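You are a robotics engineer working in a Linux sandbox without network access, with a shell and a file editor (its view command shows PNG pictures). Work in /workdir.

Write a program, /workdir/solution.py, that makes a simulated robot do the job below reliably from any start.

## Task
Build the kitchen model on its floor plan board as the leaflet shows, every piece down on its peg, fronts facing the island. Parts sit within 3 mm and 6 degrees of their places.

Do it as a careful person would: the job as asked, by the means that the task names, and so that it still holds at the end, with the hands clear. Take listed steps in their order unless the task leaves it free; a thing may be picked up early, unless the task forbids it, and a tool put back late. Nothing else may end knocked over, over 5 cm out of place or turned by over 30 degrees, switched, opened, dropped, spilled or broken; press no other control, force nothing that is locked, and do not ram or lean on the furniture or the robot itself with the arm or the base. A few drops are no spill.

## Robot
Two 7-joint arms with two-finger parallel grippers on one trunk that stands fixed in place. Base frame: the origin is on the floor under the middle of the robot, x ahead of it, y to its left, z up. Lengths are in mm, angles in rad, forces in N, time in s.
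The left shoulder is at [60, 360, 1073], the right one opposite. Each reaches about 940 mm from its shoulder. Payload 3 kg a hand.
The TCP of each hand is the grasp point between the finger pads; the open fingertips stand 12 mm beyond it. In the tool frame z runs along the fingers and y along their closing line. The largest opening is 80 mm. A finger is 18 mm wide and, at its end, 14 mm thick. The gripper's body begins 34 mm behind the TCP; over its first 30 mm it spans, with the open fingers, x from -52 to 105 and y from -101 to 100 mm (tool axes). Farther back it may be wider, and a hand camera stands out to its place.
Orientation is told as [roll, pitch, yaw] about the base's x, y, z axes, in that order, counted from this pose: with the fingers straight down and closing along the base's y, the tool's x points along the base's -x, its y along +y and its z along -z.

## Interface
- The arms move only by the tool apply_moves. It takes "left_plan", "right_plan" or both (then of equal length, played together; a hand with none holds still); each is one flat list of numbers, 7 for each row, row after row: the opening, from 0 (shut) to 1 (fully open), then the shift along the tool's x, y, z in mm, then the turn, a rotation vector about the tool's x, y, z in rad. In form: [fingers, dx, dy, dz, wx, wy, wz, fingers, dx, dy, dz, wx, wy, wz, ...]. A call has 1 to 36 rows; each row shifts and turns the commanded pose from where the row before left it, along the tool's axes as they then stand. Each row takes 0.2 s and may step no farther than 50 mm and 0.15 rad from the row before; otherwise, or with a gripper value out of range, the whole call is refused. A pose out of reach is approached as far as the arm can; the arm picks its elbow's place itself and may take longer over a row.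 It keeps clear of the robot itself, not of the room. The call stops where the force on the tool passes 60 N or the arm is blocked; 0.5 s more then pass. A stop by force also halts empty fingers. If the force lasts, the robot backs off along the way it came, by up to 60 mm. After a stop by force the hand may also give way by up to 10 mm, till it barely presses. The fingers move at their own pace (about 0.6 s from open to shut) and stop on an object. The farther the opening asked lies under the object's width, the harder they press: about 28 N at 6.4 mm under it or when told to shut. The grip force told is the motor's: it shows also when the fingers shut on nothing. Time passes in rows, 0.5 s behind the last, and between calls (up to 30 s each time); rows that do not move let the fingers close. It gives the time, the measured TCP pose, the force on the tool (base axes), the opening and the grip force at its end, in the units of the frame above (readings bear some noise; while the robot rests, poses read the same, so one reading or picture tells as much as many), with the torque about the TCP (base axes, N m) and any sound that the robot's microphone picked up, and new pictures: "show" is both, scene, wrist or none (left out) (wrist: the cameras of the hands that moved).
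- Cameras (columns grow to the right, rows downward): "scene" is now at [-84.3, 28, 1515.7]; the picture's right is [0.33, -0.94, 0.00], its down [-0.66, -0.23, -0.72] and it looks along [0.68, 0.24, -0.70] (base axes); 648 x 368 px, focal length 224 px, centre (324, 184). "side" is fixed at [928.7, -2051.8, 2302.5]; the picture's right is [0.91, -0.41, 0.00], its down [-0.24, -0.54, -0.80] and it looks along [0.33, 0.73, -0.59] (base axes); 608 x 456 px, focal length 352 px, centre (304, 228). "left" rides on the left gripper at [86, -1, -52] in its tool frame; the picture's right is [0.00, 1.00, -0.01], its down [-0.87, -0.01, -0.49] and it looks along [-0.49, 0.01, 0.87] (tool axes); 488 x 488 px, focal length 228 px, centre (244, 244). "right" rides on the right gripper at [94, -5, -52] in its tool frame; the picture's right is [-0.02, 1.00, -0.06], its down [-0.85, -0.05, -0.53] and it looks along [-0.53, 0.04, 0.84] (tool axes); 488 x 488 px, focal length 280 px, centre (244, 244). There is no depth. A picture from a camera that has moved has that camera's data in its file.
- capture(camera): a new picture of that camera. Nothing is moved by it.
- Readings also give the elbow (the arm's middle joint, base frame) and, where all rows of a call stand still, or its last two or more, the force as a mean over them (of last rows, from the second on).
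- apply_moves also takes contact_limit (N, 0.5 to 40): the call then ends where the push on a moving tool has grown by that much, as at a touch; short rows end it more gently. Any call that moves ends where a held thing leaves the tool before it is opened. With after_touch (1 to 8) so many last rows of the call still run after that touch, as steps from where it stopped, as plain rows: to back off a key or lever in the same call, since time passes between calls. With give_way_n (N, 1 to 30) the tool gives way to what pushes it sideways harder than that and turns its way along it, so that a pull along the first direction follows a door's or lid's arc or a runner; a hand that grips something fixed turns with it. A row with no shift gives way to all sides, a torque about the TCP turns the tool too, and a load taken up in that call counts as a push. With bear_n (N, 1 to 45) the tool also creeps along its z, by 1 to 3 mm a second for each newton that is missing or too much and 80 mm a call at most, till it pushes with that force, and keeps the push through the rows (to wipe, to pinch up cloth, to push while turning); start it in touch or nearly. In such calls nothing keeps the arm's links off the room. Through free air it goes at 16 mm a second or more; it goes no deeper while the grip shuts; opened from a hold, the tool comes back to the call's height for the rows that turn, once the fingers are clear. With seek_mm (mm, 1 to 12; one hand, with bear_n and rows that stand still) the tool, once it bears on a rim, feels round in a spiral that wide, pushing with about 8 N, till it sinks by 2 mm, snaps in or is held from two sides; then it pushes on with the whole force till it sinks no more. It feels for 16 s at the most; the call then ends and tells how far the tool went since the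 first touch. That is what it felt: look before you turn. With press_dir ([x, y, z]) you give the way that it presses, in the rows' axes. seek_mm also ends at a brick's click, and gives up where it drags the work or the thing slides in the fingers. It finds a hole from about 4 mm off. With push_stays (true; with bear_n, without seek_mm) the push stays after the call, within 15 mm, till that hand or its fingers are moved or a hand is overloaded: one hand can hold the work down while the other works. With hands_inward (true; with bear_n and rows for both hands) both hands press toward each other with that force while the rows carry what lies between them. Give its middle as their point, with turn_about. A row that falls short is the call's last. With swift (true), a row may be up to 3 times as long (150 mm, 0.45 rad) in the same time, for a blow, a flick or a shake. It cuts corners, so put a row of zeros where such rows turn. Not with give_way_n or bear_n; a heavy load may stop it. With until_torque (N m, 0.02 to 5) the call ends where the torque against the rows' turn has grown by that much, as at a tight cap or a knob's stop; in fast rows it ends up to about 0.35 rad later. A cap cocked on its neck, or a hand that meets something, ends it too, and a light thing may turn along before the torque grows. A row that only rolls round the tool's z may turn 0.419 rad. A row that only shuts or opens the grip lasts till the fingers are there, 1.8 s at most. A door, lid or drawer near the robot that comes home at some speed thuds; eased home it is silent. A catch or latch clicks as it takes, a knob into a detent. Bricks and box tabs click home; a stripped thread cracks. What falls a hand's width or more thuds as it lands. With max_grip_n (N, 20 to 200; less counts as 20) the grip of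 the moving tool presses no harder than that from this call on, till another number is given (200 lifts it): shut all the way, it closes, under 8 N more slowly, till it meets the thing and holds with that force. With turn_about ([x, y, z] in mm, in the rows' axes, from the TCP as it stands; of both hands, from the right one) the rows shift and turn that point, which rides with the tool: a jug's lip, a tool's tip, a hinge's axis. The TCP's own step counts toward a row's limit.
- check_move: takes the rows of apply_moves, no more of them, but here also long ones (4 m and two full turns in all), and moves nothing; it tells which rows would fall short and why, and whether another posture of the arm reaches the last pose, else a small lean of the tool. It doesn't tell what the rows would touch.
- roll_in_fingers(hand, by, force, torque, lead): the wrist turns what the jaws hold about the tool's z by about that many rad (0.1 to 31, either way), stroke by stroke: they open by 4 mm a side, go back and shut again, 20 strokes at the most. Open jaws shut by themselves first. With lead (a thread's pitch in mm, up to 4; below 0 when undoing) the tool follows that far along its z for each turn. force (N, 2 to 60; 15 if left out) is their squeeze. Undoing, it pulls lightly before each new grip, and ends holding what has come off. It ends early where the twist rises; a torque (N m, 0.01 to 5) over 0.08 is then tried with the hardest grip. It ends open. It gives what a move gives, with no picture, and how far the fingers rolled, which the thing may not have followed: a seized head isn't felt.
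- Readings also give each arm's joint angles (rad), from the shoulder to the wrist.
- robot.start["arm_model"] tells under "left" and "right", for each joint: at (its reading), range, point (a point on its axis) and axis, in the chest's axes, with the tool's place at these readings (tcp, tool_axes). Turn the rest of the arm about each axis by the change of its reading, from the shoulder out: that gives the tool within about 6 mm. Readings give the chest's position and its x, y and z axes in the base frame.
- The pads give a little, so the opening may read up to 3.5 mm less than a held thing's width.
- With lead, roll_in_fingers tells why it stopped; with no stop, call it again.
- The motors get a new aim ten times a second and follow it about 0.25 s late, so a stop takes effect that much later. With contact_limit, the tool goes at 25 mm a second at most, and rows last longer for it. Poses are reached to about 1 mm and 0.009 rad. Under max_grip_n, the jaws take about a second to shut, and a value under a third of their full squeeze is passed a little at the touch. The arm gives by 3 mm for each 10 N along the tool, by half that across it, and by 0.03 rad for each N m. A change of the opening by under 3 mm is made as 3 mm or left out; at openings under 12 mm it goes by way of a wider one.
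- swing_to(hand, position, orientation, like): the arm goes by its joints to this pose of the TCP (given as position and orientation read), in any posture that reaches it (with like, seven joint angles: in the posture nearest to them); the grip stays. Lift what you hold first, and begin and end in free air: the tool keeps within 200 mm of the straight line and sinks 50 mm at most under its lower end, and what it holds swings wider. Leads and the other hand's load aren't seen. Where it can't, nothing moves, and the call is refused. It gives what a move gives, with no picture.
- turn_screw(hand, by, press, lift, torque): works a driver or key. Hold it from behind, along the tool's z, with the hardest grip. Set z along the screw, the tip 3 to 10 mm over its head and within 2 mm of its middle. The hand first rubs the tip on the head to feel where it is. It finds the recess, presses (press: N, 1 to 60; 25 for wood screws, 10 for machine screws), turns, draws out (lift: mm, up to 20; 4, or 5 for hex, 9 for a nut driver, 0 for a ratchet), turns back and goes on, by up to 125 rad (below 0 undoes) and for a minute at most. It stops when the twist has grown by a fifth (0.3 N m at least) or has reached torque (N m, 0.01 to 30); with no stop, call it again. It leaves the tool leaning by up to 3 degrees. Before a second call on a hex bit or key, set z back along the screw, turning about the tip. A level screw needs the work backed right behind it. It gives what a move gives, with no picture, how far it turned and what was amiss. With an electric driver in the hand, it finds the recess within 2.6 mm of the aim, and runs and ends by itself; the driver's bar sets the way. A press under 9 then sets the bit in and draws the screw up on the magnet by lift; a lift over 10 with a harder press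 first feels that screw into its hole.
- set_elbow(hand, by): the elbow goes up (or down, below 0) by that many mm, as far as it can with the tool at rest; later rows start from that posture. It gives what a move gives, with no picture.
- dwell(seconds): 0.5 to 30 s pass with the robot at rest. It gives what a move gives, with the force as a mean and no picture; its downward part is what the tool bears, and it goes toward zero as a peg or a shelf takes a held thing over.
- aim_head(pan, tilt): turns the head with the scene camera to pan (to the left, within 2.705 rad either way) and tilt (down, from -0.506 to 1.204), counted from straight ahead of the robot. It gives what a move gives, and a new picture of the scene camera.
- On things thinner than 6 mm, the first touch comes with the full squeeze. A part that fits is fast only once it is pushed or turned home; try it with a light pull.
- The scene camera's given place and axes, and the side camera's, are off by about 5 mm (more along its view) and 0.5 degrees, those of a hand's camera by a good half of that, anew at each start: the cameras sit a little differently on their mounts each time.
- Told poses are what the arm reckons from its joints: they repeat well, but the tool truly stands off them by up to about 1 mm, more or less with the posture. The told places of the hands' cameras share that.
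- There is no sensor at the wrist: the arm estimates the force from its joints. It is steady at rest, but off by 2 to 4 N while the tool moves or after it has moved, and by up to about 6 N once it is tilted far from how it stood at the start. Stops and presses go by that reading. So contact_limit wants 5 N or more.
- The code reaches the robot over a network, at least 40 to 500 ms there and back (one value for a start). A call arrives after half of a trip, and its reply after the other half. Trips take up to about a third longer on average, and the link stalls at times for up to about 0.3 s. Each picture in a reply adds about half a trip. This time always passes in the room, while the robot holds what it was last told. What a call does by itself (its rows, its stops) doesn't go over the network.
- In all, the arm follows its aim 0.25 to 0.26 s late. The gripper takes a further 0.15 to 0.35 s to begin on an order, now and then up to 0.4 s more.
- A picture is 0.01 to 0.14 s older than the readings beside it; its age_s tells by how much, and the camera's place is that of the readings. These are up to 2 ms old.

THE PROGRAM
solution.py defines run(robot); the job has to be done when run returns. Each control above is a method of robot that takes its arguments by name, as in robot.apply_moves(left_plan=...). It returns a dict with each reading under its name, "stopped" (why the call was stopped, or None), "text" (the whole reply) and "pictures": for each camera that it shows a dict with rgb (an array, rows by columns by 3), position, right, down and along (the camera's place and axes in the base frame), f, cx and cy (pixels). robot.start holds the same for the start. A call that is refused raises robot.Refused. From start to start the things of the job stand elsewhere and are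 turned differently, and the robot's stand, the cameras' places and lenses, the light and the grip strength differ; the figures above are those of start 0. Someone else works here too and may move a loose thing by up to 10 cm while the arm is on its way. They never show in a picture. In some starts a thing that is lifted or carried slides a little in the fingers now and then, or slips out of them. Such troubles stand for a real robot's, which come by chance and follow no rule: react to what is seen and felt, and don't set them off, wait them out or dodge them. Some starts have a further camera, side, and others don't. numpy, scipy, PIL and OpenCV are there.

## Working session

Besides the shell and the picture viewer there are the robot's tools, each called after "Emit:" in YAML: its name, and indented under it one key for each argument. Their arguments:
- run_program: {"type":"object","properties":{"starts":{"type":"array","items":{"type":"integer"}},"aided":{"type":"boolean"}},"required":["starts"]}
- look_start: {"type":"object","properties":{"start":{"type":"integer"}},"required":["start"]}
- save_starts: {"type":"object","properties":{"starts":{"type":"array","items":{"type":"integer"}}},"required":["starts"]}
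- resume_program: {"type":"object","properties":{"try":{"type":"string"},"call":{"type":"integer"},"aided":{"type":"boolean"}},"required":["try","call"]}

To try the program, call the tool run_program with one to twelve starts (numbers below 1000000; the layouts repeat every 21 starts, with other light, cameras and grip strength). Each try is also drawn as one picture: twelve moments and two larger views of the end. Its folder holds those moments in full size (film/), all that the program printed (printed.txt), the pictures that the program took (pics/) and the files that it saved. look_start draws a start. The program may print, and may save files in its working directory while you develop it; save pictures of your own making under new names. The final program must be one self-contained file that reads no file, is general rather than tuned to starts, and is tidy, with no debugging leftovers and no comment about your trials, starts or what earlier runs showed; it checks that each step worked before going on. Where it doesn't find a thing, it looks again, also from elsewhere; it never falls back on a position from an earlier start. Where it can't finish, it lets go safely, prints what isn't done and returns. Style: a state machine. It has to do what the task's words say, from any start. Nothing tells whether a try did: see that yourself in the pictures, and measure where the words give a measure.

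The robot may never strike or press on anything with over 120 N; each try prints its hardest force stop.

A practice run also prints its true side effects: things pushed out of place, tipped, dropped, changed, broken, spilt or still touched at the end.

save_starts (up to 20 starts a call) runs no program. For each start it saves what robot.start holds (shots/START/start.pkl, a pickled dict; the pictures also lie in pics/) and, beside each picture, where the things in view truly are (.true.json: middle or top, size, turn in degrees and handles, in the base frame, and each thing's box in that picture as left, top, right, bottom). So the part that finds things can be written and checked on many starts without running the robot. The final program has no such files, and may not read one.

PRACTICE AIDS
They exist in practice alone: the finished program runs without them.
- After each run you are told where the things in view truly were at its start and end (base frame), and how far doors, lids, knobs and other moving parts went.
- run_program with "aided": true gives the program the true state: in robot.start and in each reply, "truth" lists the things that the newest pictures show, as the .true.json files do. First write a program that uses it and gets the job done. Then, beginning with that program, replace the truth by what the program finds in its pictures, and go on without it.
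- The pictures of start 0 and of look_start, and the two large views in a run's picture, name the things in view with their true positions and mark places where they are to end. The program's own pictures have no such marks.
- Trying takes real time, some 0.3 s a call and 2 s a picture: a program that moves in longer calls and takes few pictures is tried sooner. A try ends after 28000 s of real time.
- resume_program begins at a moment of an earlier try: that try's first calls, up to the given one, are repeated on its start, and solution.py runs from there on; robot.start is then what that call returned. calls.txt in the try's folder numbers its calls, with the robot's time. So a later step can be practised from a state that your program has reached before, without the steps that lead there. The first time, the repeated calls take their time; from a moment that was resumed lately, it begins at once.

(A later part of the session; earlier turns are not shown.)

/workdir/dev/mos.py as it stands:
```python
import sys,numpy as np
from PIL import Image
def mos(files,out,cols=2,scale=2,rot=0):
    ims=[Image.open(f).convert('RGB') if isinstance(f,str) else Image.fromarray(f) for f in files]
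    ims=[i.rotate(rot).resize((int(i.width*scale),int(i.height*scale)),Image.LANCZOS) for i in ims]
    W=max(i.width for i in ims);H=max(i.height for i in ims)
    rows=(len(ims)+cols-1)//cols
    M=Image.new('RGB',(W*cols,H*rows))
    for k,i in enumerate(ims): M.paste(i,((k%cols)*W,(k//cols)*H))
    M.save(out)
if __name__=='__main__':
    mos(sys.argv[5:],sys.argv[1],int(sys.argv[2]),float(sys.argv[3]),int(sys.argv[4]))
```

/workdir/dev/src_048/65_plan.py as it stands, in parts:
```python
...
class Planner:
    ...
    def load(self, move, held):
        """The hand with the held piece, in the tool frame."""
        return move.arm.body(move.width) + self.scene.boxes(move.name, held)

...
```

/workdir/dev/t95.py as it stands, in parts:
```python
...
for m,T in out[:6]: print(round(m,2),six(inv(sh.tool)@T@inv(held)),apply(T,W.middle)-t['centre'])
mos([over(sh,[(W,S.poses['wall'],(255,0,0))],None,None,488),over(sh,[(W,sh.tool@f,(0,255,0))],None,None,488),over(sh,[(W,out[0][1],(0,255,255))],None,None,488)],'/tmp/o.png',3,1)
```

View /workdir/runs/048_start153/film.png

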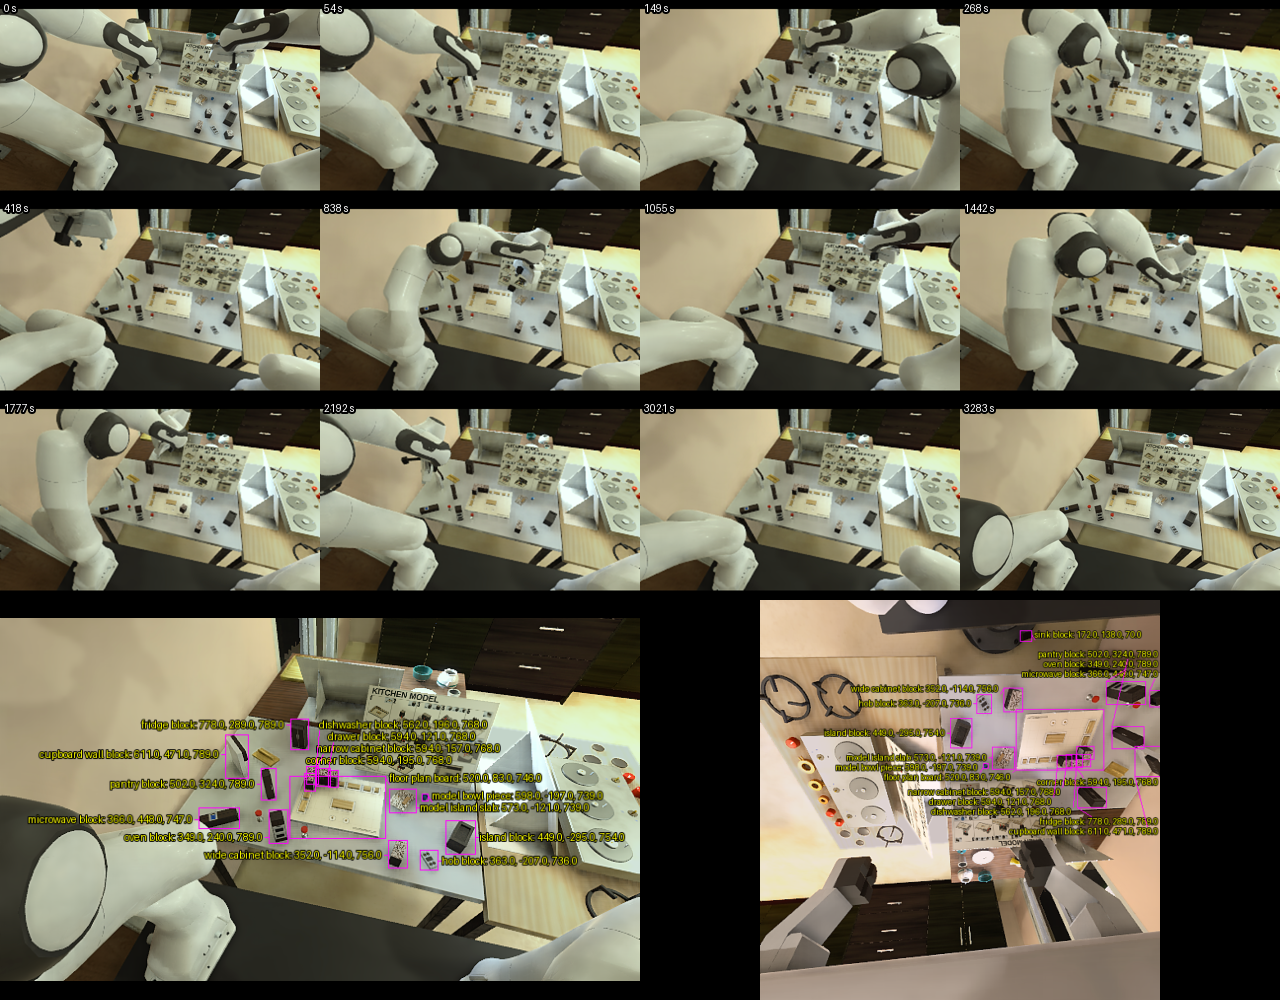

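```bash
cd /workdir/dev; cat > caps.py <<'E'
import json,glob,sys
d='/workdir/runs/'+sys.argv[1]
caps=[l.split() for l in open(d+'/calls.txt') if 'capture' in l]
fs=sorted((f for f in glob.glob(d+'/pics/*.json') if not f.split('/')[-1].startswith('000_') and 'true' not in f),key=lambda f:int(f.split('/')[-1].split('_')[0]))
for c,f in zip(caps,fs):
    j=json.load(open(f))
    if int(sys.argv[2])<=int(c[0])<=int(sys.argv[3]) and j['position'][2]<float(sys.argv[4]): print(c[0],c[1],f.split('/')[-1][:-5],[round(v) for v in j['position']],end=' | ')
E
python3 caps.py 048_start153 520 2400 880
```

```text
827 1235.7 882_right [692, -74, 846] | 1145 1704.1 1206_right [616, -70, 772] | 1421 2093.4 1486_right [405, -84, 823] | 1429 2104.7 1494_right [469, 204, 835] | 1434 2111.5 1499_right [476, 204, 877] | 
```

```bash
cd /workdir/dev; python3 caps.py 048_start153 815 845 2000; echo; echo; python3 caps.py 048_start153 1135 1185 2000; echo; echo; python3 caps.py 048_start153 1410 1450 2000; echo; echo; python3 caps.py 048_start153 150 330 900; cat > pv.py <<'E'
"""pv.py RUN size cols name..."""
import sys,cv2,numpy as np
from PIL import Image
from mos import mos
ims=[]
for n in sys.argv[4:]:
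    im=np.array(Image.open(f'/workdir/runs/{sys.argv[1]}/pics/{n}.png').convert('RGB').resize((int(sys.argv[2]),)*2))[::-1,::-1].copy();cv2.putText(im,n,(3,14),0,.5,(255,255,0));ims.append(im)
mos(ims,'/tmp/o.png',int(sys.argv[3]),1)
E
```

```text
817 1192.9 871_right [691, -311, 1031] | 820 1195.5 874_right [816, 37, 1079] | 823 1228.4 877_right [692, -74, 973] | 827 1235.7 882_right [692, -74, 846] | 832 1243.5 887_right [503, -48, 885] | 837 1249.9 892_right [503, -48, 898] | 841 1253.4 896_right [593, 21, 1052] | 844 1255.8 899_right [620, -157, 984] | 

1141 1697.3 1202_right [616, -71, 886] | 1145 1704.1 1206_right [616, -70, 772] | 1150 1712.2 1211_right [440, -11, 914] | 1155 1719.9 1216_right [440, -12, 937] | 1163 1729.2 1224_right [435, -52, 1036] | 1166 1731.6 1227_right [649, -151, 936] | 1169 1733.9 1230_right [604, 13, 968] | 1172 1735.7 1233_right [530, 134, 1023] | 1175 1741.3 1236_right [282, -148, 998] | 1178 1743.6 1239_right [311, 54, 965] | 1184 1754.5 1245_left [292, 192, 1013] | 

1411 2048.2 1475_right [580, -358, 980] | 1414 2051.8 1478_right [636, -176, 1038] | 1417 2086.9 1482_right [404, -84, 933] | 1421 2093.4 1486_right [405, -84, 823] | 1426 2100.2 1491_right [469, 204, 913] | 1429 2104.7 1494_right [469, 204, 835] | 1434 2111.5 1499_right [476, 204, 877] | 1441 2126.3 1506_left [329, 369, 955] | 1444 2128.6 1509_left [455, 387, 1031] | 1447 2130.7 1512_left [310, 274, 977] | 1450 2134.3 1515_left [482, 265, 1021] | 

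162 256.0 189_left [322, -195, 808] | 168 267.8 196_left [510, 203, 862] | 172 271.2 200_left [510, 202, 836] | 177 277.7 205_left [510, 203, 876] | 191 300.8 221_right [372, -165, 827] | 199 311.7 229_right [586, 64, 852] | 204 318.0 235_right [586, 71, 876] | 215 336.9 247_left [485, 436, 870] | 
```

```bash
cd /workdir; md5sum solution.py dev/final_048.py; wc -l solution.py; ls; ls dev | head -150; cat dev/ends.py; cat dev/caps.py; cat dev/pv.py
```

```text
afdc3912c24b341807433cedb066b274  solution.py
afdc3912c24b341807433cedb066b274  dev/final_048.py
3178 solution.py
data
dev
pics
runs
shots
solution.py
start0
a.py
base.py
bg.sh
build.sh
caps.py
collect.py
crops.py
ds.py
dv.py
e.py
ed.py
ends.py
ev.sh
exp1.py
exp2.py
exp3.py
exp4.py
exp5.py
exp6.py
exp7.py
exp8.py
expbase.py
faces.py
final.py
final_026.py
final_048.py
fitboard.py
hv.py
ik1.py
lay.py
ld.py
leaf.py
lib.py
mk7.py
mkres.py
mos.py
old_hunt.py
ortho0.py
p2.sh
p3.sh
par.sh
pf.py
probe.py
pv.py
rf.sh
rl.py
s2.sh
seg.sh
sm.py
src
src_014
src_017
src_018
src_020
src_022
src_024
src_025
src_026
src_037
src_038
src_043
src_048
sv.py
t1.py
t10.py
t10b.py
t11.py
t12.py
t13.py
t14.py
t15.py
t16.py
t17.py
t18.py
t19.py
t2.py
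t20.py
t21.py
t22.py
t23.py
t24.py
t25.py
t25b.py
t26.py
t27.py
t28.py
t29.py
t3.py
t30.py
t31.py
t32.py
t33.py
t34.py
t35.py
t36.py
t4.py
t40.py
t41.py
t42.py
t43.py
t44.py
t45.py
t46.py
t47.py
t48.py
t49.py
t49s.py
t5.py
t6.py
t60.py
t61.py
t62.py
t63.py
t64.py
t65.py
t66.py
t67.py
t68.py
t69.py
t7.py
t70.py
t71.py
t72.py
t73.py
t74.py
t75.py
t76.py
t77.py
t78.py
t8.py
t80.py
t81.py
t82.py
t83.py
t84.py
t85.py
t86.py
t87.py
t88.py
t89.py
t9.py
t90.py
t91.py
t92.py
t93.py
t94.py
t95.py
tp.py
tq.py
tr.py
import sys,glob,os
from mos import mos
run=sys.argv[1]; k=int(sys.argv[2]) if len(sys.argv)>2 else 1
fs=[]
for d in sorted(glob.glob(f'../runs/{run}_start*'),key=lambda d:int(d.split('start')[1])):
    p=sorted(glob.glob(d+'/pics/*.png'),key=lambda f:int(os.path.basename(f).split('_')[0]))
    fs.append(p[-k]); print(p[-k])
mos(fs,f'/tmp/ends_{run}_{k}.png',3,1.15,180)
import json,glob,sys
d='/workdir/runs/'+sys.argv[1]
caps=[l.split() for l in open(d+'/calls.txt') if 'capture' in l]
fs=sorted((f for f in glob.glob(d+'/pics/*.json') if not f.split('/')[-1].startswith('000_') and 'true' not in f),key=lambda f:int(f.split('/')[-1].split('_')[0]))
for c,f in zip(caps,fs):
    j=json.load(open(f))
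    if int(sys.argv[2])<=int(c[0])<=int(sys.argv[3]) and j['position'][2]<float(sys.argv[4]): print(c[0],c[1],f.split('/')[-1][:-5],[round(v) for v in j['position']],end=' | ')
"""pv.py RUN size cols name..."""
import sys,cv2,numpy as np
from PIL import Image
from mos import mos
ims=[]
for n in sys.argv[4:]:
    im=np.array(Image.open(f'/workdir/runs/{sys.argv[1]}/pics/{n}.png').convert('RGB').resize((int(sys.argv[2]),)*2))[::-1,::-1].copy();cv2.putText(im,n,(3,14),0,.5,(255,255,0));ims.append(im)
mos(ims,'/tmp/o.png',int(sys.argv[3]),1)
```

```bash
cd /workdir/dev; python3 ends.py 048 1; ls ../runs/048_start153 ../runs/048_start153/film; cat ../runs/048_start153/printed.txt; python3 caps.py 048_start153 195 330 2000
```

```text
../runs/048_start150/pics/753_left.png
../runs/048_start151/pics/899_left.png
../runs/048_start152/pics/1050_left.png
../runs/048_start153/pics/2399_right.png
../runs/048_start154/pics/728_left.png
../runs/048_start155/pics/951_right.png
../runs/048_start153:
calls.txt
film
film.png
pics
printed.txt
solution.py

../runs/048_start153/film:
00_0s.png
01_54s.png
02_149s.png
03_268s.png
04_418s.png
05_838s.png
06_1055s.png
07_1442s.png
08_1777s.png
09_2192s.png
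10_3021s.png
11_3283s.png
carry: the left arm was stopped (stopped in row 16 (left hand): the held thing left the tool; the commanded pose is now the measured one)
carry: the right arm was stopped (stopped in row 18 (right hand): the held thing left the tool; the commanded pose is now the measured one)
choose: the sink isn't to be seen
choose: the sink isn't to be seen
choose: the sink isn't to be seen
Not on their pegs: sink, wide cabinet, wall, microwave, fridge, oven, pantry, island, slab, bowl, hob, left stool, right stool
196 308.0 226_right [586, 65, 913] | 199 311.7 229_right [586, 64, 852] | 204 318.0 235_right [586, 71, 876] | 211 333.2 243_left [486, 436, 912] | 215 336.9 247_left [485, 436, 870] | 222 346.4 254_left [446, 320, 1032] | 225 348.4 257_left [315, 235, 993] | 228 351.6 261_left [382, 500, 949] | 231 354.2 264_left [481, 554, 1038] | 234 357.0 267_left [652, 533, 978] | 237 359.7 270_left [642, 367, 1010] | 240 367.8 273_left [677, 206, 1052] | 243 369.8 276_left [839, 303, 1090] | 246 372.3 280_left [851, 525, 984] | 249 374.9 283_left [673, 328, 1018] | 252 377.5 286_left [525, 364, 1070] | 255 379.9 289_left [476, 539, 1036] | 258 382.7 292_left [696, 503, 1020] | 261 385.7 295_left [332, 397, 988] | 264 388.1 298_left [363, 183, 1021] | 267 390.2 301_left [471, -29, 1012] | 270 393.3 305_left [429, 350, 1026] | 273 398.1 308_left [276, 45, 964] | 276 402.9 311_left [517, 152, 954] | 279 405.5 314_left [743, 4, 946] | 282 408.0 317_left [815, 128, 994] | 285 410.0 320_left [866, 136, 1069] | 291 423.4 327_right [269, -231, 1026] | 294 426.0 330_right [347, -192, 1057] | 297 428.8 333_right [534, -128, 995] | 300 431.6 336_right [311, 76, 1035] | 303 434.8 339_right [472, -64, 1037] | 306 437.4 342_right [525, -356, 1025] | 310 440.6 347_right [666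, -280, 990] | 313 443.1 350_right [656, 6, 1052] | 316 461.1 353_right [664, 68, 1048] | 319 463.4 356_right [761, -32, 1011] | 322 465.3 360_right [852, 42, 1092] | 325 467.9 363_right [758, 140, 1019] | 328 470.3 366_right [563, 272, 970] | 
```

View /tmp/ends_048_1.png

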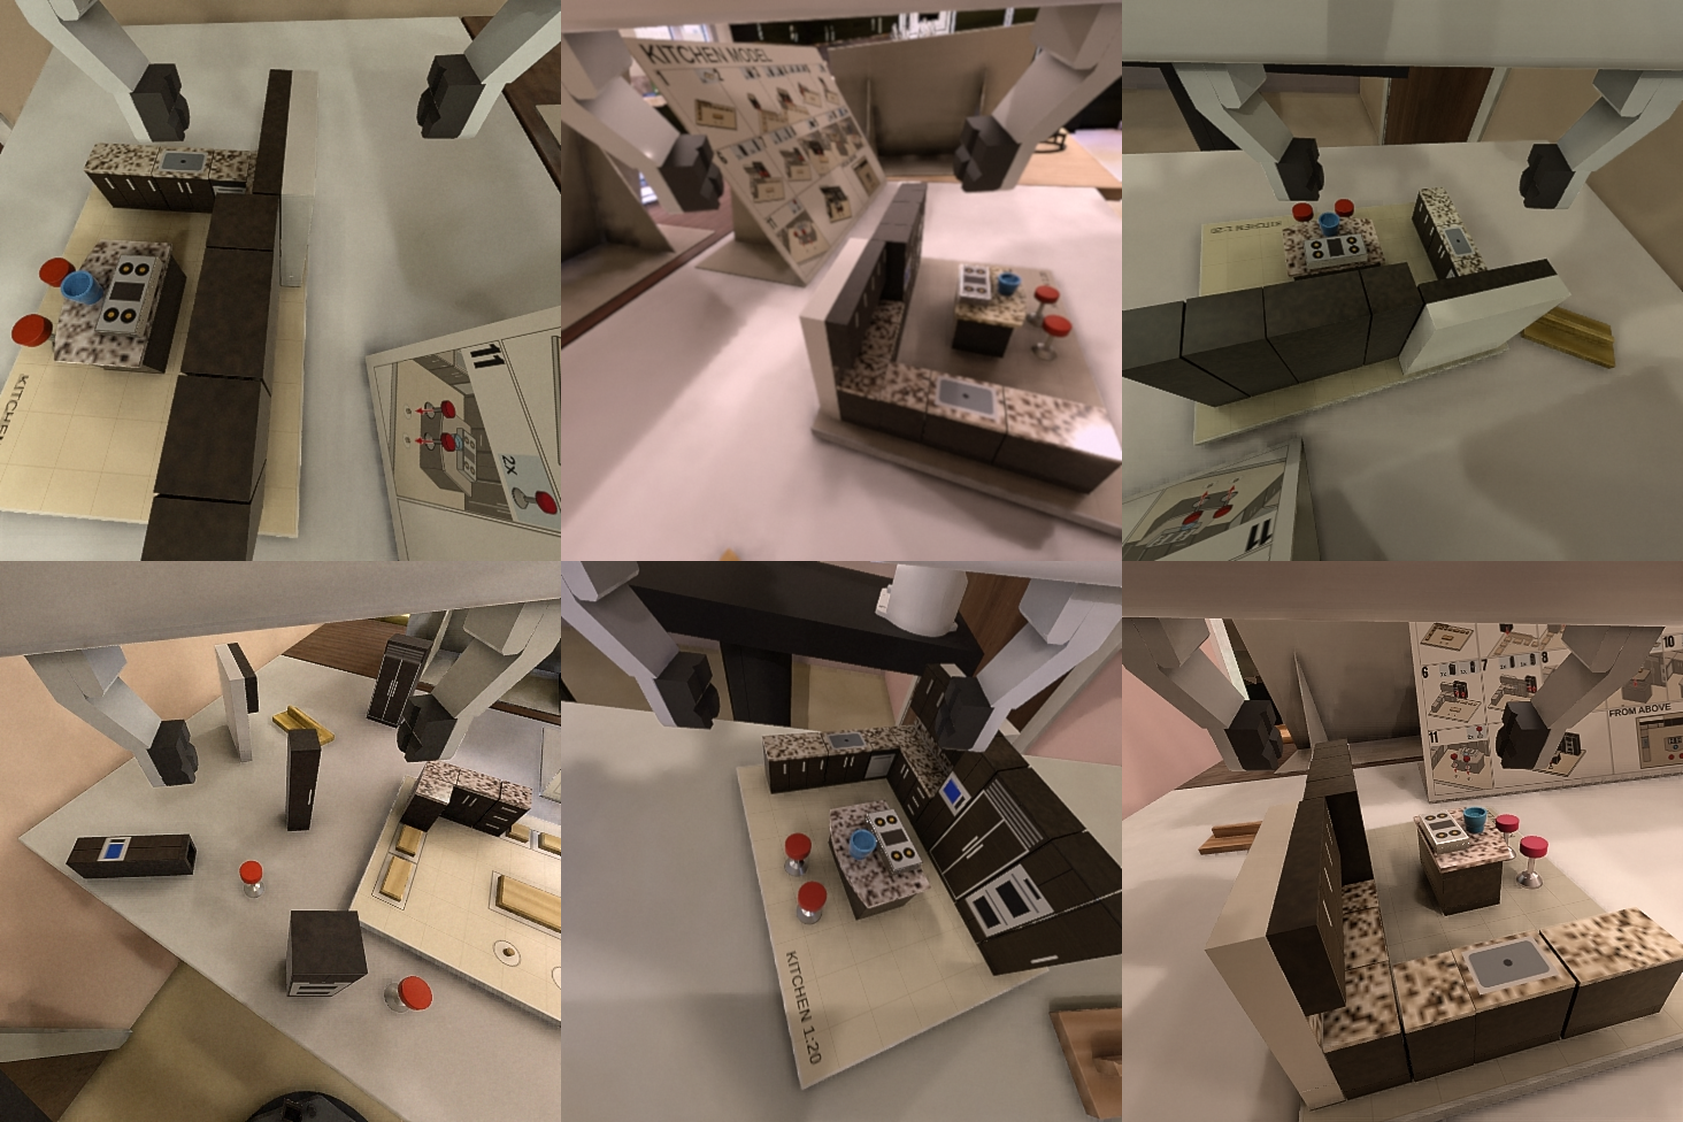

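View /workdir/runs/048_start153/film.png

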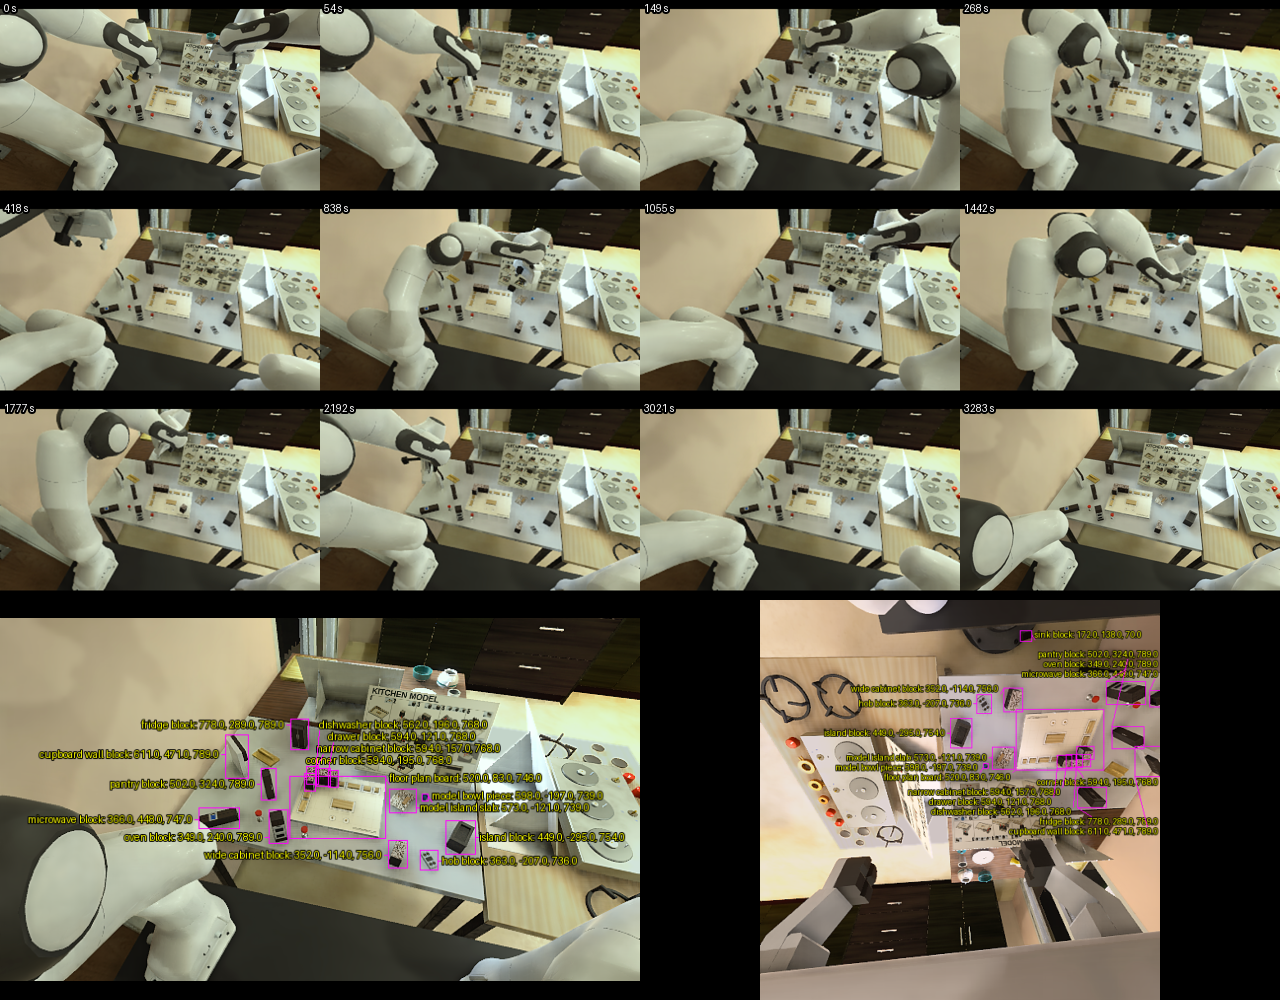

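```bash
cd /workdir/dev; sed -n 205,226p ../runs/048_start153/calls.txt | cut -c1-200; python3 pv.py 048_start153 420 3 243_left 247_left 254_left 257_left 261_left 264_left
```

```text
205 319.1 s apply_moves
206 320.3 s check_move
207 326.5 s apply_moves
208 326.6 s check_move
209 332.4 s apply_moves
210 333.1 s apply_moves
211 333.2 s capture
212 333.4 s check_move
213 334.9 s apply_moves
214 336.9 s apply_moves
215 336.9 s capture
216 339.0 s apply_moves
217 340.6 s apply_moves
218 340.8 s check_move
219 344.3 s apply_moves
220 344.6 s check_move
221 346.4 s apply_moves
222 346.4 s capture
223 346.6 s check_move
224 348.3 s apply_moves
225 348.4 s capture
226 348.5 s check_move
```

View /tmp/o.png

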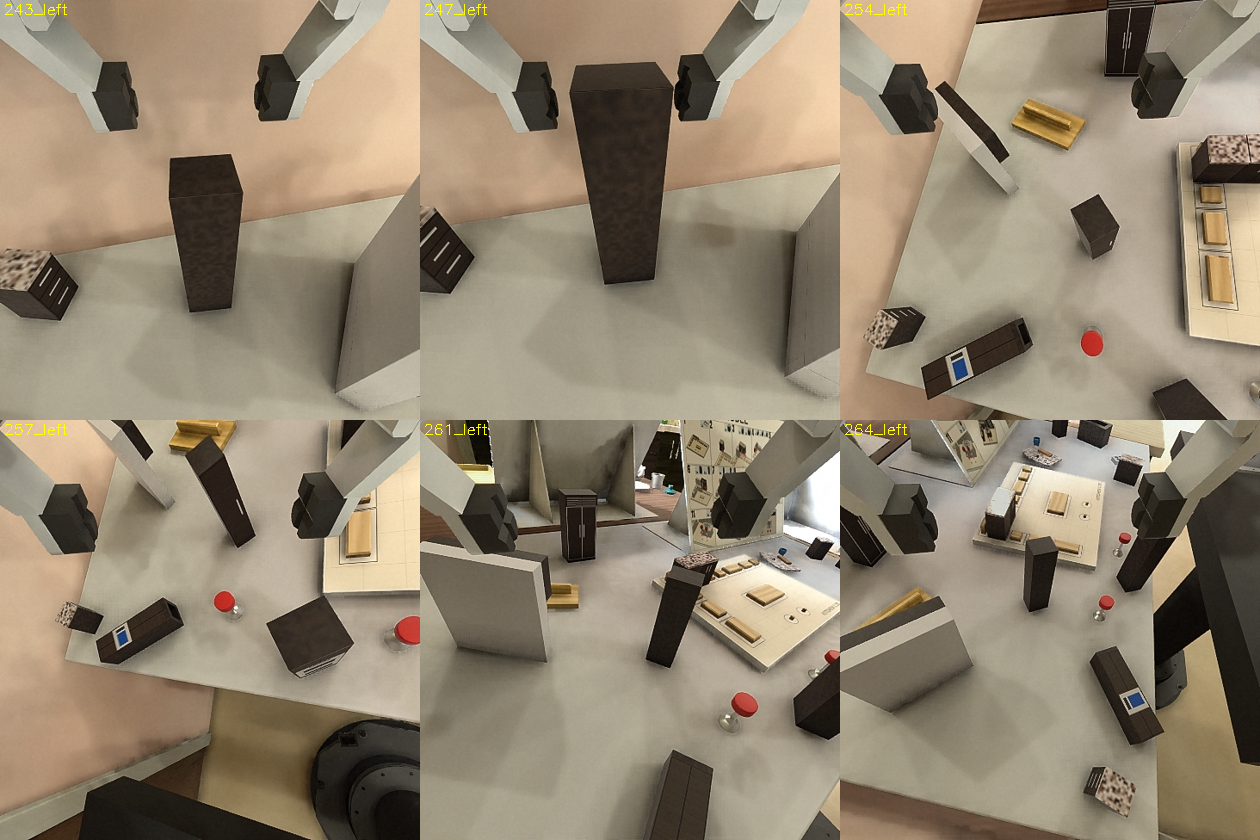

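```bash
cd /workdir
grep -c "left the tool" runs/0{25,26,37,38,44,48}_start*/printed.txt | awk -F: '{s+=$2; n++} END{print s, n}'; md5sum solution.py
```

```text
41 45
afdc3912c24b341807433cedb066b274  solution.py
```

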